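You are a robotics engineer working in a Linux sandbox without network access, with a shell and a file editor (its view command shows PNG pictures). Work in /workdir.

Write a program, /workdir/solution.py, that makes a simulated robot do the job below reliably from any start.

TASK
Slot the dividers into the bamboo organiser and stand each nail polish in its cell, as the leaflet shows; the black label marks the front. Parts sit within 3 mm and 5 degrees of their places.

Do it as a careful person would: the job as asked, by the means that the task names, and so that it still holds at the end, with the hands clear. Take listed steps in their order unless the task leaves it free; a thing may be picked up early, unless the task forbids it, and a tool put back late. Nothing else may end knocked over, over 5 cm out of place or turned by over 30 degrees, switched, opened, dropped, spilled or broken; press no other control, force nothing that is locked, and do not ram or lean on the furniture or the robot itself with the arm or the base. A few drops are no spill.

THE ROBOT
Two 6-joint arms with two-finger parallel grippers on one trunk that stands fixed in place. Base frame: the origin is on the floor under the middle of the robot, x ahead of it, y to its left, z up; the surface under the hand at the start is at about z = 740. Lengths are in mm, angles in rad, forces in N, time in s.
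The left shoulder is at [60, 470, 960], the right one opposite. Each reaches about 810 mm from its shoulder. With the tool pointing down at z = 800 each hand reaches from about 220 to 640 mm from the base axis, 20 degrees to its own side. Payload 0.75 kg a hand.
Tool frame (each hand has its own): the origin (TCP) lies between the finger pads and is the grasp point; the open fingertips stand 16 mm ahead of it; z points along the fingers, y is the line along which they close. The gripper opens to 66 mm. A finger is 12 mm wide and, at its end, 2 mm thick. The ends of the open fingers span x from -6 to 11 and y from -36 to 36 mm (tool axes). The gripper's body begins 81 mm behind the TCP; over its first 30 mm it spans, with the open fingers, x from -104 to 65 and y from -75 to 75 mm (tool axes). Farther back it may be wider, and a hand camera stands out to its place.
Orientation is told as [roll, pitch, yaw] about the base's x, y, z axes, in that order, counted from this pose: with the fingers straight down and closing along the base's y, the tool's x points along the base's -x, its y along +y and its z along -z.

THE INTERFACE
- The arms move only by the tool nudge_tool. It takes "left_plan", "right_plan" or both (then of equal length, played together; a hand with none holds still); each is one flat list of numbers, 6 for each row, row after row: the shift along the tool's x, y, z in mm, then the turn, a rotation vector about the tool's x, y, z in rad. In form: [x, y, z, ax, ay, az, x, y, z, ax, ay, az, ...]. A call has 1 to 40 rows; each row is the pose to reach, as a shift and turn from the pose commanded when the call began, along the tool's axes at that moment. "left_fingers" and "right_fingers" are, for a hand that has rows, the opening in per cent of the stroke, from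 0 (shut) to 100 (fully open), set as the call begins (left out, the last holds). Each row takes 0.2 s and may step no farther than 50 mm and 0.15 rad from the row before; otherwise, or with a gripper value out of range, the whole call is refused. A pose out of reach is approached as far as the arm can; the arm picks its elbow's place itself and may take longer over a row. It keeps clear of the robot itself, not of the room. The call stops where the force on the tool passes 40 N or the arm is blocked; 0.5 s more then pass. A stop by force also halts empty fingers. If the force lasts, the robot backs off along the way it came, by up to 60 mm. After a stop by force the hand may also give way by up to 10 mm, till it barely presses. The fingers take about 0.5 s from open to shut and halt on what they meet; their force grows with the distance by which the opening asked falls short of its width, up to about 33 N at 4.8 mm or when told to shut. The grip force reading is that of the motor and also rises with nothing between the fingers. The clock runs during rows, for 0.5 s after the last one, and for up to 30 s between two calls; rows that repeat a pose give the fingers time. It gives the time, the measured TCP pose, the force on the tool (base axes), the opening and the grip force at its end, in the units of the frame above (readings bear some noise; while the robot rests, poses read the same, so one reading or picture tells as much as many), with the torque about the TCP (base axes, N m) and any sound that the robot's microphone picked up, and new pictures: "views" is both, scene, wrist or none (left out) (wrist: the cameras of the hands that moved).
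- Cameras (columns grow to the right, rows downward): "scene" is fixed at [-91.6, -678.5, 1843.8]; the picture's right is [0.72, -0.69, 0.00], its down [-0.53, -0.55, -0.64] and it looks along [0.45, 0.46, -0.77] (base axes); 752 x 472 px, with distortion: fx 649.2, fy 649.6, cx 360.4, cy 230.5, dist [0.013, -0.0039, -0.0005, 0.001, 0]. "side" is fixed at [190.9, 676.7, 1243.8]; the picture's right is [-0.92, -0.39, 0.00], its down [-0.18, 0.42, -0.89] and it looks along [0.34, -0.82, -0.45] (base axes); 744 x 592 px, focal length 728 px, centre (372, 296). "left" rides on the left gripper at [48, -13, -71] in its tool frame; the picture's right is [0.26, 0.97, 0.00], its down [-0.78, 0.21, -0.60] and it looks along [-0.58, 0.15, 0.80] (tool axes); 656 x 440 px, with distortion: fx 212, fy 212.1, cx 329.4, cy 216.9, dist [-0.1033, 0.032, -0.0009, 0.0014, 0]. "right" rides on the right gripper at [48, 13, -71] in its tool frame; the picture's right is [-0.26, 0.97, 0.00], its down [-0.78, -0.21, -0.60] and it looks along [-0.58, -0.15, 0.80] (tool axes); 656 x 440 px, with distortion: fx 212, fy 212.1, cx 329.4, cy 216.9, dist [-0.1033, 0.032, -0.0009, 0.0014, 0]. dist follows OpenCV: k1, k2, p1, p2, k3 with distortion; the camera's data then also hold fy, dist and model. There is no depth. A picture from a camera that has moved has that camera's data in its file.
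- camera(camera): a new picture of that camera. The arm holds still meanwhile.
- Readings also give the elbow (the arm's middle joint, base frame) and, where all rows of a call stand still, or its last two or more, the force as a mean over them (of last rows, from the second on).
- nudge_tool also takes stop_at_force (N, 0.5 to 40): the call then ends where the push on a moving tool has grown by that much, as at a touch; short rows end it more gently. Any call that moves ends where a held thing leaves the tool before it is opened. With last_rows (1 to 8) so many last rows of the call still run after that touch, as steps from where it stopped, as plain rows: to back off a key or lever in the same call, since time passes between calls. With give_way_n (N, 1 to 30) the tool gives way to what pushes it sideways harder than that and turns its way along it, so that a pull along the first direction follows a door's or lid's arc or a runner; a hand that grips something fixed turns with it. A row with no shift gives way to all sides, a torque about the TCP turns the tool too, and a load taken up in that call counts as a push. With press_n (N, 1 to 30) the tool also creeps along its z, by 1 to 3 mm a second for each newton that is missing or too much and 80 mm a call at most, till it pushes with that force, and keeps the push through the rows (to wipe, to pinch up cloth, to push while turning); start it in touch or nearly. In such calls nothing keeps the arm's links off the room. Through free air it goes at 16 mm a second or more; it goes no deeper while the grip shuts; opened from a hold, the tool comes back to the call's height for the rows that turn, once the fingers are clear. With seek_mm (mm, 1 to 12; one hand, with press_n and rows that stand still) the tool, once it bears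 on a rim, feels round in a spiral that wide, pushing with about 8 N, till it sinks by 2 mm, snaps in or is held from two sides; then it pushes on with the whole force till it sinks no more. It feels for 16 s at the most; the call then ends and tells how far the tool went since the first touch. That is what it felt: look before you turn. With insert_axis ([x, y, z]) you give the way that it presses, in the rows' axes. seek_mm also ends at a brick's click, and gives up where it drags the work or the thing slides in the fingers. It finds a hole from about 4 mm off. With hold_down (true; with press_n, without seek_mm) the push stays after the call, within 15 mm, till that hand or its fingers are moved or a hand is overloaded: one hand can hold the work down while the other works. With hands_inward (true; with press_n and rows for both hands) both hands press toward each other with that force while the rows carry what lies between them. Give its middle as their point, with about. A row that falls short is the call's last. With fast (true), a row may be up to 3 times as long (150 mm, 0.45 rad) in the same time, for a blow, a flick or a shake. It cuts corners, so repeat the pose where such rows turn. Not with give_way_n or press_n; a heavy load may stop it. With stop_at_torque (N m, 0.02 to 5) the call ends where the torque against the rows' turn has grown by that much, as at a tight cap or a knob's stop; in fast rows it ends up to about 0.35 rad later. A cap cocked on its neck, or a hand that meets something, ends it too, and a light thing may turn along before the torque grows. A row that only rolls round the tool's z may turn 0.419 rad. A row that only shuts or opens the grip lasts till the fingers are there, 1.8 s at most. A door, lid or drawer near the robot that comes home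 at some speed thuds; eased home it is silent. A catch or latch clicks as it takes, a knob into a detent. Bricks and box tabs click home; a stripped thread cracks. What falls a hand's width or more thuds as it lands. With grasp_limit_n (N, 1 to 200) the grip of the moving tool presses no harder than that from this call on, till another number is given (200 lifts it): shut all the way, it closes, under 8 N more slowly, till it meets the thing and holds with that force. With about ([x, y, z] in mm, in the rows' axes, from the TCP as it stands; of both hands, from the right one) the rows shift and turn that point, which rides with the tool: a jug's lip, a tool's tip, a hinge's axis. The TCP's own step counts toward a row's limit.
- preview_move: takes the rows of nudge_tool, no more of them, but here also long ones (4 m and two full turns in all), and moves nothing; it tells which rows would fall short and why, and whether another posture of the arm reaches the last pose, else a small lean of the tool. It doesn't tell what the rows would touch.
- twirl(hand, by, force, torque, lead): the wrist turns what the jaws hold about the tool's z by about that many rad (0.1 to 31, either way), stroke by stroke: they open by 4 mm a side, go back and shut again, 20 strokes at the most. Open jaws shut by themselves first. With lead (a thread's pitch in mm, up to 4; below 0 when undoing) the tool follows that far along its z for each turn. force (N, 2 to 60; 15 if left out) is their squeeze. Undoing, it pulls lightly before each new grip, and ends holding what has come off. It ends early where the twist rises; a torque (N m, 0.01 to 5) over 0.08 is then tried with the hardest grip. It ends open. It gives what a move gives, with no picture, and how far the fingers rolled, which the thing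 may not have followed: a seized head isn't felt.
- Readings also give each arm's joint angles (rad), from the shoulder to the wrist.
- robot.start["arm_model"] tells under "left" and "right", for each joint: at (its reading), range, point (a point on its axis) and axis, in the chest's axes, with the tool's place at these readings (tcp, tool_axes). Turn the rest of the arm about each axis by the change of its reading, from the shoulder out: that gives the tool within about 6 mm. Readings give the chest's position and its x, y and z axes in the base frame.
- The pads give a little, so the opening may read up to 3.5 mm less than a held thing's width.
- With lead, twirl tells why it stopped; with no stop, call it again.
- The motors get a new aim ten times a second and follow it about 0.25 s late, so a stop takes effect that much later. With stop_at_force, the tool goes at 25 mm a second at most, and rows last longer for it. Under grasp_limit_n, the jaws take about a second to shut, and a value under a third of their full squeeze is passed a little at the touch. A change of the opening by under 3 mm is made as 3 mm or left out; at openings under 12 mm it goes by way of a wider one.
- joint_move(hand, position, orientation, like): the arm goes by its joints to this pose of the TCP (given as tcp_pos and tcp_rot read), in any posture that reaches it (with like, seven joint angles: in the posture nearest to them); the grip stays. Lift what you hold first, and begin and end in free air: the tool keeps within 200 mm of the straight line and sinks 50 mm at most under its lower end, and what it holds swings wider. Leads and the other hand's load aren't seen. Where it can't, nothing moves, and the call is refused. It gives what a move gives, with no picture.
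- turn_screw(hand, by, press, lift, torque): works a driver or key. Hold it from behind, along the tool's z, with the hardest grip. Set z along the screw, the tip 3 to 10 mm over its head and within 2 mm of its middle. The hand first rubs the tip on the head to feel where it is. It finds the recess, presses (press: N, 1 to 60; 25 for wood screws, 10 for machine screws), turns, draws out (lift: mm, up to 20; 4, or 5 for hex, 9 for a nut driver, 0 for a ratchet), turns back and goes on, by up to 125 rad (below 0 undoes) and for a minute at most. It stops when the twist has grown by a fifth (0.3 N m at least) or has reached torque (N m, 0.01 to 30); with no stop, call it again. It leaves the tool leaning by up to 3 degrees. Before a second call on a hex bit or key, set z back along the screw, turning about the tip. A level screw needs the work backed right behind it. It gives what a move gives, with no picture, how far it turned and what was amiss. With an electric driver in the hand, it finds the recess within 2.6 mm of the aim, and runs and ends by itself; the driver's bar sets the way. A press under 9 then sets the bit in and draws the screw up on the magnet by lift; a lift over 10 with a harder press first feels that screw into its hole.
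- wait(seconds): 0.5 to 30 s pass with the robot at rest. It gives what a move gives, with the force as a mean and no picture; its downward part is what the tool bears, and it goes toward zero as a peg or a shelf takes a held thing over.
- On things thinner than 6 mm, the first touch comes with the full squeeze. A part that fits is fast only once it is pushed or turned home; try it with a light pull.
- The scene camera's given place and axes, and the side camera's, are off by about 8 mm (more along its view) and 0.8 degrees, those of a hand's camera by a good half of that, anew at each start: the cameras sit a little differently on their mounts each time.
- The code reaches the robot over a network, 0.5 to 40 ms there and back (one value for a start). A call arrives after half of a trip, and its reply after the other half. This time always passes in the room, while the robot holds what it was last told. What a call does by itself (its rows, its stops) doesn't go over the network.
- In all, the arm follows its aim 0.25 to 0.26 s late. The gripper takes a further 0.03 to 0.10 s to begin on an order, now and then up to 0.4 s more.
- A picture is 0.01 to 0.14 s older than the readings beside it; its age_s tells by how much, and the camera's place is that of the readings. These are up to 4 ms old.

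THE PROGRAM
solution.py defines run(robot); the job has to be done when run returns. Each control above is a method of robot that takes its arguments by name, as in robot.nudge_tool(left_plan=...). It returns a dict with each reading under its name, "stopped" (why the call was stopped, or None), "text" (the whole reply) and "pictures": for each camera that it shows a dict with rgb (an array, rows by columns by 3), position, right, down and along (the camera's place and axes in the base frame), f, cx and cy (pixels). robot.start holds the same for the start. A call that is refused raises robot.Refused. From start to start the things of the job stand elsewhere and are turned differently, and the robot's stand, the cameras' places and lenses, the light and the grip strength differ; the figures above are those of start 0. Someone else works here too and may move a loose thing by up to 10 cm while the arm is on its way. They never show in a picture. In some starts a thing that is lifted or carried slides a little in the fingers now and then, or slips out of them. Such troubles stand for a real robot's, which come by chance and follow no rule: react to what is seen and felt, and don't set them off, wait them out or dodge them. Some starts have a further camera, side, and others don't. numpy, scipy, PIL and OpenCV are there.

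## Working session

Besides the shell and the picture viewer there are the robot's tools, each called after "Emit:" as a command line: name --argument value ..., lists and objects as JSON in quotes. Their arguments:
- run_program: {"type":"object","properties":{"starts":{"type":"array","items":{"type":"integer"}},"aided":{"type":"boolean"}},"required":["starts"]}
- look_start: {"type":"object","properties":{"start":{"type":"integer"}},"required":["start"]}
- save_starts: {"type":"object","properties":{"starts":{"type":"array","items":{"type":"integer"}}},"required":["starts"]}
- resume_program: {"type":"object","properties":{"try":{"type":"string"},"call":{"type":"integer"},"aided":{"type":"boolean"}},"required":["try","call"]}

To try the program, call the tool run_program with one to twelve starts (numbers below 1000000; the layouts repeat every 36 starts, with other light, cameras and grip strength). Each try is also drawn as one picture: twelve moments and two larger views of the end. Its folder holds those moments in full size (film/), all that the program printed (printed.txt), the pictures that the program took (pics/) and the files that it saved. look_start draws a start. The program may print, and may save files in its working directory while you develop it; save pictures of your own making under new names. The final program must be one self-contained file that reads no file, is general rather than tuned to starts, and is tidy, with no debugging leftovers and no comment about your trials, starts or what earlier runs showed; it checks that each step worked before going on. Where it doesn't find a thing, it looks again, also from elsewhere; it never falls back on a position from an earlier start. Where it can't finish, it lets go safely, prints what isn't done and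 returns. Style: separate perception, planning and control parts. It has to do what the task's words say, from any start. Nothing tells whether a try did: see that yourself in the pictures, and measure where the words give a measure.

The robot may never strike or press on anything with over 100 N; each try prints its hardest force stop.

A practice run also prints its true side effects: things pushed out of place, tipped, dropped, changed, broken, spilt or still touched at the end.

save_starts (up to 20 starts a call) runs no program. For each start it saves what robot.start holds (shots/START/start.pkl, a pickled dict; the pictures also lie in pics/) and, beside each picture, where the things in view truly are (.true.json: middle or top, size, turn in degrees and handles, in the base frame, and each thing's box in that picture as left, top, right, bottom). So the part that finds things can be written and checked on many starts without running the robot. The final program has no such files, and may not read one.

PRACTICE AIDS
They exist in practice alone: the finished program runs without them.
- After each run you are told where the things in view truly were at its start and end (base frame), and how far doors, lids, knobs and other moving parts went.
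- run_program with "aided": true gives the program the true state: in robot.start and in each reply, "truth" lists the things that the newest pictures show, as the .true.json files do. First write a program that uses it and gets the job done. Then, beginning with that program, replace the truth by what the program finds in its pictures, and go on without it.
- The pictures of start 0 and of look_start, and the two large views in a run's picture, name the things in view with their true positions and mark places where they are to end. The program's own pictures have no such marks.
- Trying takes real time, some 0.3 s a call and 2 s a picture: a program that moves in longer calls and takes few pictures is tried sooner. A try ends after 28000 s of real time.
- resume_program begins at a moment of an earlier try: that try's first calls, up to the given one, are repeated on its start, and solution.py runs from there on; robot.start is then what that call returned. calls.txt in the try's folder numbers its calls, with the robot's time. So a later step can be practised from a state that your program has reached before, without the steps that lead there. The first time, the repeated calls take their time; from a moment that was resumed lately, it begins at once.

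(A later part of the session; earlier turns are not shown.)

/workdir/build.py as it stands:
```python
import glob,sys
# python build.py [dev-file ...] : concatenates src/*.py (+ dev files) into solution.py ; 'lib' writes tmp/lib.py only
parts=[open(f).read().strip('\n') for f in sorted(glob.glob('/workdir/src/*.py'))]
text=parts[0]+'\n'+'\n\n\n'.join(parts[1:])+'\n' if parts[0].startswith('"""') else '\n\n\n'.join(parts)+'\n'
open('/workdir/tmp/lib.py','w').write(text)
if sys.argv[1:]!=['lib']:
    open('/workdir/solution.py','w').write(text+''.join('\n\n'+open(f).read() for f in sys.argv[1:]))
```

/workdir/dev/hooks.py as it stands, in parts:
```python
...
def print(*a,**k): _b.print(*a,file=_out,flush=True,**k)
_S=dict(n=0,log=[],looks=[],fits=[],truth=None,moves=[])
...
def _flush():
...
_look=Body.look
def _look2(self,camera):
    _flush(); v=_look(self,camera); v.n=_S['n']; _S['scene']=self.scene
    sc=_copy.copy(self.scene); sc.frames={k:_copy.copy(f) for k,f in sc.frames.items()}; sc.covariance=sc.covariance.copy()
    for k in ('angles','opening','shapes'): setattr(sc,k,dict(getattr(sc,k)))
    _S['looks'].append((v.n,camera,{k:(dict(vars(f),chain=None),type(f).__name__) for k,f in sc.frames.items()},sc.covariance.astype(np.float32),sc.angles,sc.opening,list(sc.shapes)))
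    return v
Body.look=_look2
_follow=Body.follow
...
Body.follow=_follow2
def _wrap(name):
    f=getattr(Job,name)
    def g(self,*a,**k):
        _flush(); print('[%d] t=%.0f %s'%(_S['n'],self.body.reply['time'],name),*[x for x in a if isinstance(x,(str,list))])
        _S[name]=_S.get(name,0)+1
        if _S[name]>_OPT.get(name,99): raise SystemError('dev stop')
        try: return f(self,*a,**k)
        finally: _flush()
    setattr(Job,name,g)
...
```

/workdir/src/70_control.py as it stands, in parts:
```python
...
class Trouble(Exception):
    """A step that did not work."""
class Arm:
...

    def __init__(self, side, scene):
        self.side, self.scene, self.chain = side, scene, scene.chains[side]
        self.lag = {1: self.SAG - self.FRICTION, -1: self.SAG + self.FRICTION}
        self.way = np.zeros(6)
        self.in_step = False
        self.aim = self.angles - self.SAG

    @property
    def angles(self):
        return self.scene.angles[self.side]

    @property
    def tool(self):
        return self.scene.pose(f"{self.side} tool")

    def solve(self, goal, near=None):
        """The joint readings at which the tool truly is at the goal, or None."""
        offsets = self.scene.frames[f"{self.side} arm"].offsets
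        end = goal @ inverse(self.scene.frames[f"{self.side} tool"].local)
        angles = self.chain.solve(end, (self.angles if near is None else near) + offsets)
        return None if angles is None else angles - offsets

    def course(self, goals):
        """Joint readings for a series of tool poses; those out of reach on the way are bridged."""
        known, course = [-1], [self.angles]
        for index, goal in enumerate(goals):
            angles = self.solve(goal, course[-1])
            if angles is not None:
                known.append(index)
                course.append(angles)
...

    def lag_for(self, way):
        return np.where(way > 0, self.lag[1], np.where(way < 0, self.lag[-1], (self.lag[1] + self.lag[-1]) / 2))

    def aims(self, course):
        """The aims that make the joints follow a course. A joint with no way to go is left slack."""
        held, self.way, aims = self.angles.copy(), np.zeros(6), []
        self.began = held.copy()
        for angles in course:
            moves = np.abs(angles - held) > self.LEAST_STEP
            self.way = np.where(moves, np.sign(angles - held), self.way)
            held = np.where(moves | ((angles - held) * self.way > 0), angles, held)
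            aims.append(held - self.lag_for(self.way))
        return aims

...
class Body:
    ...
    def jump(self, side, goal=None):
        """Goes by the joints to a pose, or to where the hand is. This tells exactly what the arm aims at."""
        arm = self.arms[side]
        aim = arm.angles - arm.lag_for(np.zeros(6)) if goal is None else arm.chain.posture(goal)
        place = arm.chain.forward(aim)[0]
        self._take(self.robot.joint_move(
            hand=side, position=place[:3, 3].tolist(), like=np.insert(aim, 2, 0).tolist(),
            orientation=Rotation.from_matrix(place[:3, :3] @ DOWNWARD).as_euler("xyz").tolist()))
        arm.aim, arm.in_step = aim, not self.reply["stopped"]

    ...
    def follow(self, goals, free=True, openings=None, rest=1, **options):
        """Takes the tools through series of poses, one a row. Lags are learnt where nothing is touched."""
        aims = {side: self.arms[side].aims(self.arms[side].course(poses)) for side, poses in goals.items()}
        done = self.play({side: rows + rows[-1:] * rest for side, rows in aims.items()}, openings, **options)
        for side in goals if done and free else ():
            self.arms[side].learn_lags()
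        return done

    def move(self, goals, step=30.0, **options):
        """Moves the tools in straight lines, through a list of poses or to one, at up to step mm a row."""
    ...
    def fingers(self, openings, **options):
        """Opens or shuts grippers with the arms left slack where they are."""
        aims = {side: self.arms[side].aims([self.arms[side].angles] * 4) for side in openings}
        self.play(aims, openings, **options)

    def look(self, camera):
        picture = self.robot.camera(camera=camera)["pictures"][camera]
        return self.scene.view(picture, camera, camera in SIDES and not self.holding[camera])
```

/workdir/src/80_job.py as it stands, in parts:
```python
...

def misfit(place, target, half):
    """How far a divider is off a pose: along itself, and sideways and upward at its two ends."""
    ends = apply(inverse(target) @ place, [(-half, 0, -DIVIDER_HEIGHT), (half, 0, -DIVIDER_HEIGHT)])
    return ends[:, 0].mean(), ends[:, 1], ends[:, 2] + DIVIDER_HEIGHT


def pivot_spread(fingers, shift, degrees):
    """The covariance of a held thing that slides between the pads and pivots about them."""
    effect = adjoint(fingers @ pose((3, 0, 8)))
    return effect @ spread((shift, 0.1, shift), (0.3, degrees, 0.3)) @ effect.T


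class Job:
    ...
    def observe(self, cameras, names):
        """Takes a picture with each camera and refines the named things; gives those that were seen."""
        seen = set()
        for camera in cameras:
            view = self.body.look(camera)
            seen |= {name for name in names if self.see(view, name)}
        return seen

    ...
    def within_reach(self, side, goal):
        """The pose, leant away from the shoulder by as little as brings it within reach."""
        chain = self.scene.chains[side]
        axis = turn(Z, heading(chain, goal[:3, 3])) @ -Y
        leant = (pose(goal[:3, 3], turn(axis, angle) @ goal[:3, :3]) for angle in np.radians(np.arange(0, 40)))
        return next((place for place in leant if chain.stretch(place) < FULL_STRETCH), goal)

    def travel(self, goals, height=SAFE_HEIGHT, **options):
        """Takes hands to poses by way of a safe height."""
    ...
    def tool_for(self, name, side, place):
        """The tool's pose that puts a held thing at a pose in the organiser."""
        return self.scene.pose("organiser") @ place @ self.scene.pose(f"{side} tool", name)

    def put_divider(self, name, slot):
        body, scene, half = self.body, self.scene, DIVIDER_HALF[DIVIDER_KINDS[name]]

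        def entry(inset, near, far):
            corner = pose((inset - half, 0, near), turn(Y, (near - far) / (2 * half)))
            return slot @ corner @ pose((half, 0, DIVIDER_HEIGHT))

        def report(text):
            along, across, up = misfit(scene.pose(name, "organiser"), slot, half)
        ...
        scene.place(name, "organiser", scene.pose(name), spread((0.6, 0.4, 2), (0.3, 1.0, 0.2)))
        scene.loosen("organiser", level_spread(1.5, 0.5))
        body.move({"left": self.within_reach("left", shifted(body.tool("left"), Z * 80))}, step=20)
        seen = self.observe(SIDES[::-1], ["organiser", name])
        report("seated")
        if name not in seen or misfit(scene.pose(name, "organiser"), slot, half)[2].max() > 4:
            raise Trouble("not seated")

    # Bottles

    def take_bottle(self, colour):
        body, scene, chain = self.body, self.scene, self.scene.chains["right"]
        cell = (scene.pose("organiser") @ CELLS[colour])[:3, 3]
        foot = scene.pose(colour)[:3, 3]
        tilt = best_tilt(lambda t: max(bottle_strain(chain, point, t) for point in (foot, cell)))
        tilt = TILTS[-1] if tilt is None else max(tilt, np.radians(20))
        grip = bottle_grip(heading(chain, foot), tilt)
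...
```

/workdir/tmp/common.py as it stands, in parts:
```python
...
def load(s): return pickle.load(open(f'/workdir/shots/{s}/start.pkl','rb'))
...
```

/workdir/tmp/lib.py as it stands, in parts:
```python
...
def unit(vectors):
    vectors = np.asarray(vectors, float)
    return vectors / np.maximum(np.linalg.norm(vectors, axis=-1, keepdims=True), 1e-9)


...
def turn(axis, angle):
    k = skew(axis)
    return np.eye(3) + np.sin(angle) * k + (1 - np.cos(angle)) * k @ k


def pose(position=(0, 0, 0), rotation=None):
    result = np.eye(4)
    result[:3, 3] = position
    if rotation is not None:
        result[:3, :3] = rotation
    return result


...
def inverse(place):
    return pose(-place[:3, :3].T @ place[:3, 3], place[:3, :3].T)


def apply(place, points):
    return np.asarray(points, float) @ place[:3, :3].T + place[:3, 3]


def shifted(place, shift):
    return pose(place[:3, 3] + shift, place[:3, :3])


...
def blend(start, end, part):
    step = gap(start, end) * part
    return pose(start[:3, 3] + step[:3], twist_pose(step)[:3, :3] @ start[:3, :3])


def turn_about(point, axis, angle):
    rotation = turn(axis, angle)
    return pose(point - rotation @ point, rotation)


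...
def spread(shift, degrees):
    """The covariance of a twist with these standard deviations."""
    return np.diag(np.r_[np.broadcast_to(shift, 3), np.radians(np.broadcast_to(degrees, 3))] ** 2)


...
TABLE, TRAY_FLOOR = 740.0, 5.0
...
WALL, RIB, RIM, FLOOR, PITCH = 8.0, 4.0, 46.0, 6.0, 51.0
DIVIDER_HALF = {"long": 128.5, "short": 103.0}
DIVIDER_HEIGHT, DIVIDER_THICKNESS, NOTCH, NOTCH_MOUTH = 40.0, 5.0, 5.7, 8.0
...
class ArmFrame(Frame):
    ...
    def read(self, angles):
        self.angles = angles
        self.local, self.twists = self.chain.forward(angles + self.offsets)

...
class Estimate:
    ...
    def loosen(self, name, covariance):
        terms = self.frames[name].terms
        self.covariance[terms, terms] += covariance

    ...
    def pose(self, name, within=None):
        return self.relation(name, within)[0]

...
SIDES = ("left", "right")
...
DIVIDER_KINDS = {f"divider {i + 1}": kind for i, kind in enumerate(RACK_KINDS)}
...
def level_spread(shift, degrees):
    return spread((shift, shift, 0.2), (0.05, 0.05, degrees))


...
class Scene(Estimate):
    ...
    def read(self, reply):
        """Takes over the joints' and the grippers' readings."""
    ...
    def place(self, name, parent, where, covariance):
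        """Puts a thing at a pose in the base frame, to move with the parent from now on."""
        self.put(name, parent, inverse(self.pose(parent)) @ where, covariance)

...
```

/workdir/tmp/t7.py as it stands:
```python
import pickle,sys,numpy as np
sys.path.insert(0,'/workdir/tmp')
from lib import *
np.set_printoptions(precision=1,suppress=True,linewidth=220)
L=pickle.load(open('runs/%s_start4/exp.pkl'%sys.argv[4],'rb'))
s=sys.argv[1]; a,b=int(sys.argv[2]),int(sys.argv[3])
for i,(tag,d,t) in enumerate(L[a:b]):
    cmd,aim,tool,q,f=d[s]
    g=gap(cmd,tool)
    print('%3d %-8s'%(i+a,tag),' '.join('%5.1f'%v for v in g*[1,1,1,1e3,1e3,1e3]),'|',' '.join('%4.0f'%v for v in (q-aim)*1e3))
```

```bash
cd /workdir && python tmp/t7.py left 2 80 014 | cut -c1-90;  python tmp/t7.py right 2 40 014 | cut -c1-90
```

```text
  2 down3     -0.5   1.2  -3.2   4.8   4.6  -1.2 |   -1    3    4    2   -0   -3
  3 down3     -0.7   1.9  -3.5   6.8   6.4  -1.0 |   -1    1    9    2   -1   -1
  4 yaw+k3    -1.1   2.3  -6.5  10.8   8.3  -2.7 |   -2    8    9    3    1   -5
  5 yaw+k3    -1.0   2.5  -6.7  11.7  11.1   0.2 |   -2    8    8    2    2   -1
  6 yaw+k3    -1.2   3.0  -7.1  13.7  13.0  -3.5 |   -2    9    7    3    6   -3
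  7 yaw+k3    -1.2   2.9  -7.2  13.6  13.1  -4.5 |   -3    9    6    4    7   -7
  8 yaw+k3    -0.3   2.8  -7.4  15.7   7.6  -0.3 |   -1   10    5   -2    4   -0
  9 yaw+k3    -0.8   2.7  -7.7  17.7   7.6  -3.3 |   -1   10    4   -3    5   -4
 10 yaw+k3    -1.2   2.5  -8.0  17.6   7.7  -6.3 |    0   11    3   -2    6   -3
 11 yaw+k3    -1.7   2.2  -8.0  15.5  13.3  -6.5 |   -0   12    2    3    7   -6
 12 yaw+k3    -0.7   3.0  -8.4  20.5   9.7  -2.0 |   -0   12    1   -5    9    1
 13 yaw-k3    -0.9   2.7  -8.4  20.5   9.7   3.0 |   -0   12    2   -6    7    7
 14 yaw-k3    -1.2   2.0  -8.3  15.6   6.7  -1.9 |    0   11    3   -4    1   -2
 15 yaw-k3    -1.3   2.0  -9.3  15.7   6.7   1.1 |    1   11    7   -5   -2    1
 16 yaw-k3    -1.5   2.3  -9.6  16.6   7.6   3.7 |    1   11    8   -6   -1    5
 17 yaw-k3    -1.5   2.3  -9.8  16.7   7.6   6.7 |    1   10    9   -7   -5    8
 18 yaw-k3    -2.2   3.3  -9.7  16.6  15.9  -1.6 |   -0   12   10    3    3   -1
 19 yaw-k3    -2.2   3.3  -9.7  16.7  15.9   1.4 |   -0   11    9    2    4    3
 20 yaw-k3    -2.3   3.4  -9.9  16.7  15.8   4.4 |    0   11   12    1    3    6
 21 yaw-k3    -2.7   4.1  -9.3  24.7  17.7   2.7 |    1   10    9   -4    9    6
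 22 rx+k3     -2.2   3.5  -8.6  19.8  13.9   2.2 |    0    9    9   -1    6    3
 23 rx+k3     -2.1   3.3  -8.5  16.8  13.9   2.2 |   -1    7   12    2    2    0
 24 rx+k3     -1.7   3.8  -8.4  16.8  11.1   1.3 |   -1    6   12   -2   -0    2
 25 rx+k3     -2.5   3.1  -8.3  13.8  11.1  -0.7 |    0    6   16    1   -4   -0
 26 rx+k3     -2.0   3.5  -8.5  14.8   6.4  -1.9 |   -1    5   19   -1   -6   -3
 27 rx+k3     -2.3   2.8  -8.9  16.8  11.1  -2.6 |   -0    9   10   -0    2   -1
 28 rx+k3     -2.6   2.9  -8.9  15.8  12.9  -3.2 |   -1    7   13    3    0   -4
 29 rx+k3     -2.3   3.5  -9.0  15.8  11.1  -3.5 |   -1    8   15    1   -2   -5
 30 rx+k3     -1.5   2.6  -7.1  10.8   9.2  -4.8 |   -2    6   12    1   -1   -7
 31 rx-k3     -1.6   2.5  -7.3  13.8   9.2  -4.8 |   -1    8    8   -1    3   -5
 32 rx-k3     -1.6   2.5  -7.5  16.8   9.2  -4.9 |   -1    9    5   -4    5   -1
 33 rx-k3     -1.6   2.6  -7.6  19.8   9.2  -4.9 |   -0   13    2   -7    9    2
 34 rx-k3     -1.7   2.6 -10.5  21.8   7.3   0.8 |    2   14    8  -10   -1    6
 35 rx-k3     -1.9   2.7 -10.7  24.8   7.3   0.8 |    3   15    5  -13    3    9
 36 rx-k3     -2.9   2.4 -13.1  20.8  11.1  -0.7 |    2   17   12   -3   -5    3
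 37 rx-k3     -2.8   2.6 -13.2  23.8  11.1  -0.7 |    2   18    9   -6   -1    5
 38 rx-k3     -3.0   2.8 -13.3  28.8  12.9  -1.4 |    3   20    6   -9    5    8
 39 rx-k3     -3.3   2.4 -13.0  25.8  17.6  -1.3 |    3   21    2   -2    8    4
 40 yaw+k8    -3.2   2.6 -14.0  23.7  17.7  -4.3 |    2   22    5   -1    6   -1
 41 yaw+k8    -2.4   3.1 -15.1  25.7  15.0   0.8 |    2   22    8   -5   -0    4
 42 yaw+k8    -2.6   3.6 -15.3  28.6  16.0  -2.5 |    2   23    7   -6    5    2
 43 yaw+k8    -2.9   3.8 -15.0  28.6  16.1  -3.5 |    1   23    6   -5    6    0
 44 yaw+k8    -2.8   3.7 -14.7  29.5  18.1  -2.2 |    1   22    5   -4    9    2
 45 yaw+k8    -2.3   3.2 -14.2  27.5  18.1  -5.2 |    1   22    2   -3   10   -2
 46 yaw+k8    -1.2   1.4 -12.7  20.5  13.3  -4.5 |    0   22   -3   -0    4   -2
 47 yaw+k8    -2.1   2.6 -14.9  24.4  18.2  -3.3 |   -0   23    3    1    4   -2
 48 yaw+k8    -3.1   2.4 -16.0  25.3  16.5   0.5 |    3   23    6   -3   -0    4
 49 yaw-k8    -3.1   3.1 -17.3  29.4  14.7   6.2 |    3   23   10   -6   -5   10
 50 yaw-k8    -3.9   3.6 -17.7  27.4  18.2  -1.2 |    3   22   15   -2   -4   -0
 51 yaw-k8    -3.9   3.8 -17.7  27.4  18.2   1.8 |    2   22   16   -3   -5    3
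 52 yaw-k8    -3.9   4.6 -17.6  29.4  22.8   1.0 |    1   22   17   -0   -1    2
 53 yaw-k8    -3.4   4.7 -17.5  28.5  20.8   2.7 |    1   21   18   -1   -3    3
 54 yaw-k8    -3.8   5.4 -16.0  34.5  22.7   2.0 |    2   21   12   -4   10    7
 55 yaw-k8    -3.2   4.6 -14.3  32.6  19.8   2.1 |    2   20    8   -7   11   11
 56 yaw-k8    -2.3   3.4 -12.8  24.7  17.7  -4.3 |    0   20    5   -1   10   -1
 57 yaw-k8    -1.7   2.8 -12.6  22.8  15.8  -0.6 |    1   19    3   -2    2    3
 58 rx+k8     -1.5   2.5 -12.5  17.8  13.9   0.2 |    0   18    7    3   -1   -0
 59 rx+k8     -1.9   4.6 -12.9  25.8  17.7   0.8 |   -1   16   10   -3    4    2
 60 rx+k8     -2.1   5.0 -13.0  23.8  17.7   0.9 |   -1   15   12   -0    4   -0
 61 rx+k8     -1.2   3.8 -11.6  18.8  13.0   0.7 |   -2   13   12    1   -0   -3
 62 rx+k8     -1.0   3.9 -11.6  17.8  13.0  -1.3 |   -3   12   15    1   -4   -4
 63 rx+k8     -1.7   3.9  -9.8  21.8  12.0  -0.9 |   -1   11   10   -3    4    2
 64 rx+k8     -0.9   2.9  -7.6  16.8  11.1  -1.5 |   -1    9    5   -2    5   -1
 65 rx+k8     -0.4   2.4  -7.5  10.8   8.3  -0.5 |   -1    8    8    1   -2   -4
 66 rx+k8     -0.9   2.6  -7.1  14.8  13.9  -1.5 |   -2    9    3    1    9   -2
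 67 rx-k8     -0.5   2.2  -6.3  15.8  12.0  -0.9 |   -1   11   -5   -1   12    1
 68 rx-k8     -0.2   2.1  -7.2  16.8  11.1  -0.5 |   -1   14   -4   -4   12    4
 69 rx-k8     -0.9   2.4 -10.0  18.8  11.1  -0.6 |   -0   16    3   -3    2    2
 70 rx-k8     -1.8   3.3 -11.2  26.8  13.9  -1.6 |    0   17    1   -6   11    4
 71 rx-k8     -1.7   2.3 -10.8  22.8  12.9  -4.3 |    1   18   -0   -4    8   -0
 72 rx-k8     -2.0   2.7 -11.3  27.8  12.9  -4.3 |    1   20   -2   -7   12    3
 73 rx-k8     -1.8   2.9 -12.7  28.8  12.0  -2.0 |    1   21   -2  -10    9    5
 74 rx-k8     -1.7   2.4 -12.9  22.8  15.7  -4.5 |    0   23   -1   -2   10   -2
 75 rx-k8     -2.1   3.0 -14.0  28.8  17.6  -5.2 |    1   24   -2   -4   11    1
  2 down3      0.1   0.2  -0.0  -4.4   1.9  -3.4 |    3    3   -3   -4    5    8
  3 down3     -0.2  -0.1   0.5  -4.4   1.9  -3.4 |    3    0   -3   -4    5    8
  4 yaw+k3    -0.2  -0.2  -0.3  -0.1   5.2   2.5 |   -2    2   -2    1    4   -4
  5 yaw+k3    -0.4  -0.5  -0.7  -0.1   5.2  -0.5 |   -2    4   -2    1    4   -3
  6 yaw+k3    -0.2  -0.7  -1.4  -0.7   7.1  -3.5 |   -2    4   -2    1    4   -0
  7 yaw+k3    -0.3  -0.9  -1.5  -3.6   6.3  -2.5 |   -2    5   -2   -2    4    3
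  8 yaw+k3    -0.5  -0.5  -1.8  -3.1   4.3  -3.5 |    0    5    0   -2    0    6
  9 yaw+k3    -0.6  -0.1  -2.2  -3.1   4.3  -6.5 |    1    5    2   -2   -2    9
 10 yaw+k3    -1.4   0.8  -2.2  -3.6   6.3  -6.5 |    5    5    2   -2    0   14
 11 yaw+k3    -1.0   0.6  -2.6  -3.1   4.3  -0.5 |    3    5    4   -2   -5    5
 12 yaw+k3    -0.9   0.3  -2.8  -1.2   4.9  -3.5 |    1    5    4   -2   -5    5
 13 yaw-k3    -0.9  -0.2  -3.1  -1.2   4.9  -0.5 |    0    5    4   -2   -7    3
 14 yaw-k3    -1.2  -0.7  -3.4  -1.7   6.8   2.5 |    0    5    5   -2   -5   -2
 15 yaw-k3    -1.4  -0.8  -3.6  -1.7   6.8   5.5 |    0    5    5   -2   -5   -5
 16 yaw-k3    -2.8  -0.8  -3.5  -5.0  11.1  -0.5 |    1    5    5   -2    0    3
 17 yaw-k3    -2.9  -0.9  -3.5  -5.5  13.0   4.5 |    0    5    5   -2    2   -2
 18 yaw-k3    -3.4  -0.9  -3.5  -4.1  15.5   3.5 |    0    5    5    0    4   -3
 19 yaw-k3    -3.4  -0.9  -3.5  -4.0  15.5   6.5 |    0    5    5    0    4   -6
 20 yaw-k3    -2.5  -0.7  -3.7  -3.4  13.6   1.5 |    0    7    5    0    2   -1
 21 yaw-k3    -2.5  -0.7  -3.7  -3.4  13.6   2.5 |    0    7    5   -0    2   -2
 22 rx+k3     -3.0  -0.7  -3.7  -6.9  15.5   2.5 |    2    7    5   -3    5    2
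 23 rx+k3     -3.3  -0.7  -3.2 -10.7  18.4   2.6 |    4    8    3   -7   11    3
 24 rx+k3     -1.8  -0.6  -3.3  -6.5  11.0   4.5 |    1    8    2   -5    3    2
 25 rx+k3     -1.6  -0.5  -3.3  -9.0   9.1   4.5 |    3    9    2   -9    2    5
 26 rx+k3     -1.5  -0.3  -3.4  -3.6  12.3   3.3 |    2    9    1   -2    2   -3
 27 rx+k3     -1.0  -0.1  -3.6  -5.6   8.5   4.3 |    3   10    1   -6    1    1
 28 rx+k3     -1.2  -0.2  -3.7  -8.6   8.5   4.4 |    5   10   -0   -9    2    4
 29 rx+k3     -1.2  -0.0  -3.7  -3.8  10.5   0.3 |    1   10    0   -2    2    3
 30 rx+k3     -1.9  -0.1  -3.6  -7.8  14.4   0.3 |    2   11   -0   -3    5    6
 31 rx-k3     -1.9  -0.2  -3.7  -4.8  14.4   0.3 |    1   10    0    0    4    3
 32 rx-k3     -2.0  -0.2  -3.8  -1.8  14.4   0.2 |   -1   10    1    4    4   -1
 33 rx-k3     -1.8  -0.6  -3.8  -5.6  12.6   0.3 |   -1   10    2   -2    3    1
 34 rx-k3     -1.9  -0.2  -3.8  -2.6  12.6   0.3 |   -0    9    2    2    2   -1
 35 rx-k3     -2.0  -0.1  -4.0   0.4  12.6   0.3 |    0    9    3    5    1   -4
 36 rx-k3     -1.9  -0.6  -4.0  -2.1  10.1  -1.6 |    1    8    3   -0    0    2
 37 rx-k3     -1.9  -0.5  -4.1   0.9  10.1  -1.6 |   -0    8    4    3   -3   -2
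 38 rx-k3     -3.4  -1.6  -4.1  -2.8  19.7  -1.6 |   -2    7    5    4    6   -1
 39 rx-k3     -3.3  -1.1  -4.0   0.2  19.7  -1.6 |   -4    7    5    7    5   -4
```

```bash
cd /workdir
python - <<'EOF'
p='src/70_control.py'; s=open(p).read()
s=s.replace('''        """The aims that make the joints follow a course. A joint with no way to go is left slack."""
        held, self.way, aims = self.angles.copy(), np.zeros(6), []
        self.began = held.copy()
''','''        """The aims that make the joints follow a course. A joint with no way to go only stops pressing."""
        held, self.way, aims = self.angles.copy(), np.zeros(6), []
        self.began = held.copy()
        resting = np.clip(held - self.aim, self.lag[1], self.lag[-1])
''')
s=s.replace("aims.append(held - self.lag_for(self.way))","aims.append(held - np.where(self.way > 0, self.lag[1], np.where(self.way < 0, self.lag[-1], resting)))")
s=s.replace('''    def lag_for(self, way):
        return np.where(way > 0, self.lag[1], np.where(way < 0, self.lag[-1], (self.lag[1] + self.lag[-1]) / 2))
''','''    @property
    def slack_aim(self):
        return self.angles - (self.lag[1] + self.lag[-1]) / 2

    def eased(self, goal, point):
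        """The goal, leant slightly about a point so that the stiff joints need not move the wrist in or out."""
        now, then = (apply(place, self.chain.wrist) - self.chain.shoulder for place in (self.tool, goal))
        lean = (np.hypot(*now[:2]) - np.hypot(*then[:2])) / (then + self.chain.shoulder - point)[2]
        return turn_about(point, unit(np.cross(Z, then)), np.clip(lean, -0.018, 0.018)) @ goal

    def swung(self, goal, anchor, point, shift):
        """The goal, turned by the wrist alone about an anchor so that a point moves sideways, to the anchor's left."""
        axis = unit(apply(goal, self.chain.wrist) - anchor)
        return turn_about(anchor, axis, shift / np.linalg.norm(np.cross(axis, point - anchor))) @ goal
''')
s=s.replace("arm.angles - arm.lag_for(np.zeros(6))","arm.slack_aim")
s=s.replace('''    def look(self, camera):
        picture = self.robot.camera(camera=camera)["pictures"][camera]
        return self.scene.view(picture, camera, camera in SIDES and not self.holding[camera])''','''    def look(self, cameras):
        pictures = [self.robot.camera(camera=camera)["pictures"][camera] for camera in cameras]
        return [self.scene.view(picture, camera, camera in SIDES and not self.holding[camera])
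                for picture, camera in zip(pictures, cameras)]''')
s=s.replace("Opens or shuts grippers with the arms left slack where they are.","Opens or shuts grippers with the arms at rest.")
open(p,'w').write(s)

p='src/80_job.py'; s=open(p).read()
s=s.replace('''        for camera in cameras:
            view = self.body.look(camera)
            seen |=''','''        for view in self.body.look(cameras):
            seen |=''')
a=s.index("    def put_divider"); b=s.index("    # Bottles")
s=s[:a]+'''    def watch(self, name, slot, degrees=3.0):
        """Looks at the held divider from both hands, and tells how it stands in its slot."""
        self.scene.loosen(name, pivot_spread(self.scene.pose("left fingers", name), 0.7, degrees))
        self.scene.loosen("organiser", level_spread(1.0, 0.3))
        self.observe(SIDES[::-1], ["organiser", name])
        return self.misfit(name, slot)

    def misfit(self, name, slot):
        """The bottom corners of a divider in its slot's frame: their way along it, sideways and over the rim."""
        ends = np.outer((-1, 1), X * DIVIDER_HALF[DIVIDER_KINDS[name]])
        return (apply(inverse(slot) @ self.scene.pose(name, "organiser"), ends - Z * DIVIDER_HEIGHT) - ends).T

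    def feel_in(self, name, start, end, way, offset=0.0):
        """Lowers one end of the held divider while swinging it from side to side, so that it finds its groove."""
        arm, corner = self.body.arms["left"], X * way * DIVIDER_HALF[DIVIDER_KINDS[name]] - Z * DIVIDER_HEIGHT
        held, goals = self.scene.pose(name, "left tool"), []
        for part in np.arange(1, 19) / 18:
            tool = blend(start, end, part)
            point, anchor = apply(tool @ held, [corner, corner * (-1, 1, 1)])
            goals.append(arm.swung(tool, anchor, point, way * offset + 3.0 * np.sin(3 * np.pi * part)))
        self.body.follow({"left": goals}, free=False)

    def put_divider(self, name, slot):
        body, scene, half = self.body, self.scene, DIVIDER_HALF[DIVIDER_KINDS[name]]

        def tool_at(inset, near, far, eased=False):
            corner = slot @ pose((inset - half, 0, near), turn(Y, (near - far) / (2 * half)))
            goal = self.tool_for(name, "left", corner @ pose((half, 0, DIVIDER_HEIGHT)))
            return body.arms["left"].eased(goal, (scene.pose("organiser") @ corner)[:3, 3]) if eased else goal

        for attempt in range(4):
            self.travel({"left": tool_at(1, 26, 44)}, height=TABLE + RIM + 58, tries=0)
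            body.move({"left": tool_at(1, 16, 34)}, step=8)
            self.watch(name, slot)
            for height in (10, 4):
                body.move({"left": tool_at(1, height, height + 18, eased=True)}, step=6)
                self.misfit(name, slot)
            self.feel_in(name, tool_at(1, 4, 22, eased=True), tool_at(1, -10, 8, eased=True), -1)
            self.misfit(name, slot)
            if self.watch(name, slot)[2, 0] < -2.5:
                body.move({"left": tool_at(-2.5, -9, 4)}, step=5, free=False)
                self.feel_in(name, tool_at(-2.5, -9, 4), tool_at(-2.5, -9, -10), 1, -self.misfit(name, slot)[1, 1])
                self.misfit(name, slot)
                if self.watch(name, slot)[2, 1] < -2.5:
                    break
            body.move({"left": shifted(body.tool("left"), Z * 25)}, step=10, free=False)
        else:
            raise Trouble(f"{name} does not go in")
        body.move({"left": tool_at(0, -41, -41)}, step=6, free=False)
        self.misfit(name, slot)
        self.watch(name, slot)
        body.fingers({"left": 18})
        body.holding["left"] = False
        scene.place(name, "organiser", scene.pose(name), spread((0.6, 0.4, 2), (0.3, 1.0, 0.2)))
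        scene.loosen("organiser", level_spread(1.5, 0.5))
        body.move({"left": self.within_reach("left", shifted(body.tool("left"), Z * 80))}, step=20)
        seen = self.observe(SIDES[::-1], ["organiser", name])
        if name not in seen or self.misfit(name, slot)[2].max() > 4 - DIVIDER_HEIGHT:
            raise Trouble("not seated")

'''+s[b:]
a=s.index("def misfit(place"); b=s.index("def pivot_spread")
s=s[:a]+s[b:]
open(p,'w').write(s)

p='dev/hooks.py'; s=open(p).read()
a=s.index("def _look2"); b=s.index("Body.look=_look2")
s=s[:a]+'''def _look2(self,cameras):
    _flush(); vs=_look(self,cameras); _S['scene']=self.scene
    sc=_copy.copy(self.scene); sc.frames={k:_copy.copy(f) for k,f in sc.frames.items()}; sc.covariance=sc.covariance.copy()
    for k in ('angles','opening','shapes'): setattr(sc,k,dict(getattr(sc,k)))
    for i,v in enumerate(vs):
        v.n=_S['n']-len(vs)+1+i
        _S['looks'].append((v.n,cameras[i],{k:(dict(vars(f),chain=None),type(f).__name__) for k,f in sc.frames.items()},sc.covariance.astype(np.float32),sc.angles,sc.opening,list(sc.shapes)))
    return vs
'''+s[b:]
s=s.replace("def _wrap(name):",'''_mis=Job.misfit
def _mis2(self,name,slot):
    import sys as _s
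    _flush(); m=_mis(self,name,slot); print('      %-11s along %.1f side %s up %s F %s'%(_s._getframe(1).f_code.co_name,m[0,0],m[1].round(1),m[2].round(1),self.body.reply['left_ft_force'])); return m
Job.misfit=_mis2
def _wrap(name):''')
open(p,'w').write(s)
EOF
echo '{"take_bottle":0}' > dev/opts.json; python build.py dev/hooks.py
```

```text
(no output)
```

Emit:
run_program --starts '[4]' --aided true

```text
start 4: the program ran to its end; ended at 161 s after 98 calls; force stops 0; side effects: none; picture: runs/015_start4/film.png
truly, at the start (base frame, mm): long divider middle [568.0, 340.0, 765.0], turned -5.0 degrees; long divider middle [562.0, 274.0, 765.0], turned -5.0 degrees; long divider middle [557.0, 209.0, 765.0], turned -5.0 degrees; short divider middle [571.0, 373.0, 765.0], turned -5.0 degrees; short divider middle [565.0, 307.0, 765.0], turned -5.0 degrees; short divider middle [560.0, 242.0, 765.0], turned -5.0 degrees; short divider middle [554.0, 176.0, 765.0], turned -5.0 degrees; nail polish bottle middle [592.0, -337.0, 784.0], turned -90.0 degrees; nail polish bottle middle [528.0, -263.0, 784.0], turned -90.0 degrees; nail polish bottle middle [464.0, -337.0, 784.0], turned -90.0 degrees; nail polish bottle middle [656.0, -263.0, 784.0], turned -90.0 degrees; nail polish bottle middle [464.0, -263.0, 784.0], turned -90.0 degrees; nail polish bottle middle [528.0, -337.0, 784.0], turned -90.0 degrees; nail polish bottle middle [592.0, -263.0, 784.0], turned -90.0 degrees; bamboo organiser middle [540.0, -40.0, 763.0], turned -90.0 degrees; white tray middle [560.0, -300.0, 745.0], turned -90.0 degrees
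truly, at the end (base frame, mm): long divider middle [570.0, 340.0, 765.0], turned -5.0 degrees; long divider middle [322.0, -14.0, 766.0], turned -94.0 degrees; long divider middle [373.0, -17.0, 766.0], turned -94.0 degrees; short divider middle [571.0, 373.0, 765.0], turned -5.0 degrees; short divider middle [565.0, 307.0, 765.0], turned -5.0 degrees; short divider middle [560.0, 242.0, 765.0], turned -5.0 degrees; short divider middle [554.0, 176.0, 765.0], turned -5.0 degrees; nail polish bottle middle [592.0, -337.0, 784.0], turned -90.0 degrees; nail polish bottle middle [528.0, -263.0, 784.0], turned -90.0 degrees; nail polish bottle middle [464.0, -337.0, 784.0], turned -90.0 degrees; nail polish bottle middle [656.0, -263.0, 784.0], turned -90.0 degrees; nail polish bottle middle [464.0, -263.0, 784.0], turned -90.0 degrees; nail polish bottle middle [528.0, -337.0, 784.0], turned -90.0 degrees; nail polish bottle middle [592.0, -263.0, 784.0], turned -90.0 degrees; bamboo organiser middle [322.0, -14.0, 763.0], turned -94.0 degrees; white tray middle [560.0, -300.0, 745.0], turned -90.0 degrees
   [98] left : orgr 0.79/1003 s1.2 div6 0.02/193 s0.1 | div6 true-est [53.2 -5.9  1. ] tilt 0
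Not done: not seated
calls 98 looks 39 real 122 cpu 12
```

```bash
cd /workdir && cat runs/015_start4/dbg.txt | cut -c1-170 | tail -n +10
```

```text
   [19] left : rack 0.96/1364 s1.7 
[23] t=44 put_divider divider 2
   [26] right: orgr 0.80/362 s1.1 div2 0.69/104 s0.7 | div2 true-est [ 0.1  0.5 -0.6] tilt 4
   [27] left : orgr 0.90/438 s1.2 div2 0.99/135 s1.5 | div2 true-est [ 0.5 -0.1  0.3] tilt 4
      watch       along 1.3 side [-0.4 -2.3] up [13.2 32.3] F [-1.7, 1.6, 3.8]
      put_divider along 0.1 side [-0.1 -0. ] up [ 8.8 27. ] F [-3.6, 4.3, 2.1]
      put_divider along 2.1 side [-0.1 -0.4] up [ 5.3 25.8] F [1.2, -1.7, 4.5]
      put_divider along 0.1 side [-1.2 -2.2] up [-10.9   7.9] F [-2.9, 3.2, 3.7]
   [31] right: orgr 0.77/363 s0.5 div2 0.73/104 s0.5 | div2 true-est [ 0.5 -0.4 -0.1] tilt 4
   [32] left : orgr 0.87/402 s1.5 div2 0.99/136 s0.9 | div2 true-est [0.4 0.  0.1] tilt 4
      watch       along 0.2 side [-1.  -1.8] up [-10.8   6.6] F [-2.9, 3.2, 3.7]
      put_divider along -0.3 side [-1.2 -1.3] up [-9.9  5.1] F [-11.0, 12.7, -0.1]
      put_divider along -1.2 side [ 0.3 -0.9] up [ -9.2 -10. ] F [-13.9, 17.3, 0.9]
   [35] right: orgr 0.80/353 s0.2 div2 0.72/104 s1.0 | div2 true-est [ 1.2  0.  -0.2] tilt 1
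   [36] left : orgr 0.90/371 s1.2 div2 0.96/140 s1.0 | div2 true-est [1.4 0.6 0.1] tilt 1
      watch       along -0.3 side [-0.2 -0.4] up [-14.   -6.1] F [-13.9, 17.3, 0.9]
      put_divider along -0.5 side [-0.6 -0.1] up [-40.5 -40.1] F [-9.3, 14.8, 3.4]
   [38] right: orgr 0.81/337 s1.0 div2 0.88/92 s0.5 | div2 true-est [ 0.6 -0.3  0.5] tilt 0
   [39] left : orgr 0.91/305 s1.5 div2 0.98/139 s0.7 | div2 true-est [0.5 0.1 0.7] tilt 0
      watch       along -0.4 side [-0.4 -0.4] up [-41.1 -40.4] F [-9.3, 14.8, 3.4]
   [42] right: orgr 0.82/509 s0.7 div2 0.94/122 s0.6 | div2 true-est [0.1 0.4 0.6] tilt 0
   [43] left : orgr 0.88/624 s1.3 div2 0.97/196 s0.5 | div2 true-est [0.1 0.2 0.6] tilt 0
      put_divider along -0.3 side [-0.   0.1] up [-40.9 -40.3] F [0.1, -0.7, -7.9]
[43] t=71 take_divider divider 4
   [45] left : rack 0.94/1229 s1.5 
[50] t=86 put_divider divider 4
   [53] right: orgr 0.87/407 s0.5 div4 0.65/107 s0.7 | div4 true-est [-0.6  0.2 -0.1] tilt 4
   [54] left : orgr 0.90/651 s2.2 div4 0.98/140 s1.6 | div4 true-est [0.1 0.3 0.7] tilt 4
      watch       along 2.0 side [-0.1 -0. ] up [15.4 33.2] F [0.3, 0.1, 4.1]
      put_divider along 0.4 side [ 1.1 -0.1] up [ 9.9 28.6] F [1.3, -2.6, 5.2]
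      put_divider along 0.6 side [-0.2 -1.2] up [ 3.6 22. ] F [1.6, -2.2, 4.4]
      put_divider along 2.0 side [-1.2 -1.1] up [-11.4   7. ] F [1.5, -2.4, 4.3]
   [58] right: orgr 0.92/411 s1.4 div4 0.74/107 s0.5 | div4 true-est [-0.1  0.4  0.7] tilt 4
   [59] left : orgr 0.90/631 s1.3 div4 0.97/141 s1.2 | div4 true-est [0.1 0.2 1. ] tilt 4
      watch       along 1.9 side [-0.7 -1.5] up [-11.8   5.8] F [1.5, -2.4, 4.3]
      put_divider along -0.2 side [0.3 0.9] up [-8.6  5.5] F [-9.1, 14.1, 0.4]
      put_divider along -1.0 side [ 0.1 -1.8] up [-10.1 -10.8] F [-9.5, 13.6, 0.9]
   [62] right: orgr 0.90/400 s0.7 div4 0.72/103 s0.7 | div4 true-est [-0.4 -0.7  0.6] tilt 1
   [63] left : orgr 0.88/626 s1.2 div4 0.97/140 s1.1 | div4 true-est [0.  0.2 1.3] tilt 1
      watch       along -0.4 side [-1.  -1.1] up [-13.6  -9. ] F [-9.5, 13.6, 0.9]
      put_divider along 0.7 side [-1.3 -0.6] up [-40.6 -41.6] F [-9.8, 18.0, 6.0]
   [65] right: orgr 0.87/395 s0.4 div4 0.96/89 s0.5 | div4 true-est [0.8 0.4 1.3] tilt 0
   [66] left : orgr 0.84/527 s0.5 div4 0.98/142 s0.7 | div4 true-est [ 0.8  0.9 -1.5] tilt 0
      watch       along 1.0 side [-1.  -0.7] up [-42.4 -40.7] F [-9.8, 18.0, 6.0]
   [69] right: orgr 0.86/522 s0.4 div4 0.93/126 s0.8 | div4 true-est [0.4 1.6 0.9] tilt 0
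   [70] left : orgr 0.89/795 s0.8 div4 0.93/180 s0.7 | div4 true-est [0.5 1.4 1. ] tilt 0
      put_divider along 1.6 side [-0.5 -0.3] up [-41.8 -40.3] F [0.7, -0.3, -6.2]
[70] t=114 take_divider divider 6
   [72] left : rack 0.96/981 s1.6 
[78] !! nudge_tool stopped in row 6 (left hand): the held thing left the tool; the commanded pose is now the measured one ['stopped in row 6 (left hand): the held thing l
[78] t=132 put_divider divider 6
   [81] right: orgr 0.89/470 s1.0 div6 0.32/111 s3.0 | div6 true-est [ 50.5  -4.3 -62.4] tilt 0
   [82] left : orgr 0.89/870 s2.0 div6 0.00/135 s0.0 | div6 true-est [ 50.9  -4.4 -60.5] tilt 0
      watch       along 0.6 side [ 1. -1.] up [12.5 28.7] F [0.8, 0.1, 4.1]
      put_divider along 0.0 side [-0.8 -0.6] up [ 7.9 23.1] F [-2.3, 2.9, 3.3]
      put_divider along 2.5 side [0.2 0.1] up [ 4.9 22.7] F [0.4, -3.2, 4.0]
      put_divider along -0.8 side [-2.   0.2] up [-10.2   5.3] F [1.9, -2.2, 4.2]
   [86] right: orgr 0.86/505 s0.5 div6 0.17/94 s2.5 | div6 true-est [ 51.5  -5.7 -37.6] tilt 0
   [87] left : orgr 0.84/760 s0.9 div6 0.00/138 s0.0 | div6 true-est [ 51.3  -5.9 -37. ] tilt 0
      watch       along -0.8 side [-1.9  0.3] up [-10.8   5. ] F [1.9, -2.2, 4.2]
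      put_divider along -3.0 side [0.3 0.4] up [-9.5  3.4] F [-5.6, 10.5, 1.9]
      put_divider along -2.0 side [-1.5 -0.2] up [-8.1 -8.1] F [-6.3, 15.9, 1.3]
   [90] right: orgr 0.84/503 s0.4 div6 0.25/106 s0.2 | div6 true-est [ 51.4  -5.7 -32. ] tilt 0
   [91] left : orgr 0.82/755 s1.1 div6 0.02/128 s3.0 | div6 true-est [ 51.5  -5.6 -31.1] tilt 0
      watch       along -2.0 side [-1.6 -0.2] up [-8.9 -8.9] F [-6.3, 15.9, 1.3]
      put_divider along -3.2 side [-3.1 -2.2] up [-42.  -44.9] F [-4.2, 8.7, 3.7]
   [93] right: orgr 0.85/507 s0.3 div6 0.03/80 s0.2 | div6 true-est [53.1 -6.8  0.4] tilt 0
   [94] left : orgr 0.79/519 s1.7 div6 0.00/138 s0.0 | div6 true-est [52.8 -6.6  1.2] tilt 0
      watch       along -3.1 side [-3.1 -1.5] up [-42.9 -45.6] F [-4.2, 8.7, 3.7]
   [97] right: orgr 0.74/639 s0.3 div6 0.01/116 s0.0 | div6 true-est [53.2 -5.9  1. ] tilt 0
   [98] left : orgr 0.79/1003 s1.2 div6 0.02/193 s0.1 | div6 true-est [53.2 -5.9  1. ] tilt 0
Not done: not seated
calls 98 looks 39 real 122 cpu 12
```

```bash
cd /workdir && cat > tmp/calls.py <<'EOF'
import sys,pickle,glob,numpy as np
d=pickle.load(open(glob.glob('/workdir/runs/%s*/log.pkl'%sys.argv[1])[0],'rb')); s=sys.argv[4] if len(sys.argv)>4 else 'left'
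for i in range(int(sys.argv[2]),int(sys.argv[3])+1):
    k,kw,o=d['log'][i-1]
    if k=='camera': print(i,'camera',kw['camera']); continue
    print(i,k[:5],len(kw.get(s+'_plan',[]))//6,'rows',{a:round(b,1) for a,b in kw.items() if 'fingers' in a or 'limit' in a},'t',o['time'],o[s+'_tcp_pos'],o[s+'_tcp_rot'],'F',o[s+'_ft_force'],'w',o[s+'_gripper_width'],'g',o[s+'_grasp_force'],(o['stopped'] or '')[:70],[l for l in o['text'].split('\n') if not l.startswith(('left','right','chest','time','stopped'))])
EOF
python tmp/calls.py 015 73 80; python tmp/calls.py 015 46 51;  python tmp/calls.py 007 307 312 right
```

```text
73 nudge 5 rows {} t 123.8 [566.9, 339.9, 805.9] [-0.026, -0.155, -0.04] F [3.0, -1.4, 4.4] w 22.0 g 0.1  []
74 nudge 3 rows {} t 124.9 [566.2, 341.6, 803.2] [-0.024, -0.147, -0.038] F [-15.5, 3.5, 1.7] w 22.0 g 0.1  []
75 nudge 3 rows {} t 126.0 [569.4, 341.3, 809.5] [-0.028, -0.161, -0.038] F [1.6, -1.4, -6.2] w 22.0 g 0.1  []
76 nudge 7 rows {} t 128.0 [570.1, 342.6, 783.4] [-0.028, -0.157, -0.036] F [3.5, -1.6, 4.3] w 22.0 g 0.1  []
77 nudge 4 rows {'left_fingers': 0.0} t 129.5 [570.0, 342.3, 783.0] [-0.029, -0.157, -0.032] F [0.2, 0.6, 5.3] w 4.0 g 21.9  []
78 nudge 9 rows {} t 131.7 [571.1, 341.7, 836.4] [-0.026, -0.164, -0.033] F [-2.5, 0.6, -0.2] w 0.0 g 16.9 stopped in row 6 (left hand): the held thing left the tool; the comman []
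79 nudge 32 rows {} t 138.7 [268.6, -10.3, 859.5] [-0.054, -0.251, -1.595] F [-4.7, 9.5, 2.7] w 0.0 g 17.2  []
80 nudge 4 rows {} t 140.1 [272.1, -8.7, 849.1] [-0.045, -0.248, -1.607] F [0.8, 0.1, 4.1] w 0.0 g 17.6  []
46 nudge 5 rows {} t 79.7 [563.5, 276.1, 806.7] [-0.029, -0.152, -0.037] F [3.8, -1.3, 4.4] w 22.0 g 0.1  []
47 nudge 6 rows {} t 81.5 [560.4, 276.7, 778.0] [-0.016, -0.138, -0.038] F [-9.1, 3.9, 4.1] w 22.0 g 0.2  []
48 nudge 3 rows {} t 82.6 [565.0, 273.8, 784.7] [-0.03, -0.162, -0.04] F [11.5, -5.8, -5.2] w 22.0 g 0.1  []
49 nudge 4 rows {'left_fingers': 0.0} t 84.1 [565.3, 274.8, 785.2] [-0.031, -0.162, -0.038] F [10.5, -4.2, 0.1] w 4.0 g 22.6  []
50 nudge 9 rows {} t 86.5 [565.5, 274.6, 847.3] [-0.035, -0.161, -0.045] F [0.7, -0.3, -7.3] w 4.0 g 21.6  []
51 nudge 27 rows {} t 92.4 [322.1, -14.0, 861.7] [-0.044, -0.265, -1.593] F [-10.1, 15.4, -0.7] w 4.0 g 22.6  []
307 nudge 4 rows {} t 714.8 [454.4, -258.9, 827.2] [0.019, -0.325, 0.438] F [-2.9, -1.8, 3.5] w 43.5 g 0.1  ['stops so far: 2, the hardest at 45 N']
308 nudge 4 rows {} t 716.1 [462.5, -256.8, 850.3] [0.016, -0.386, 0.433] F [9.1, 4.1, -5.0] w 43.5 g 0.0  ['stops so far: 2, the hardest at 45 N']
309 nudge 7 rows {} t 718.1 [459.8, -253.5, 813.0] [0.017, -0.379, 0.442] F [3.4, 0.1, 4.8] w 43.5 g 0.1  ['stops so far: 2, the hardest at 45 N']
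310 nudge 3 rows {} t 719.2 [460.9, -256.8, 817.6] [0.011, -0.379, 0.438] F [10.9, 4.7, -5.9] w 43.5 g 0.1  ['stops so far: 2, the hardest at 45 N']
311 nudge 4 rows {'right_fingers': 0.0} t 720.5 [460.7, -255.8, 817.7] [0.018, -0.379, 0.445] F [-3.1, -0.5, -0.5] w 17.2 g 22.3  ['stops so far: 2, the hardest at 45 N']
312 nudge 21 rows {} t 722.6 [463.3, -259.4, 908.4] [0.007, -0.387, 0.435] F [3.7, 1.6, 1.3] w 0.0 g 17.0 stopped in row 5 (right hand): the held thing left the tool; the comma ['stops so far: 2, the hardest at 45 N']
```

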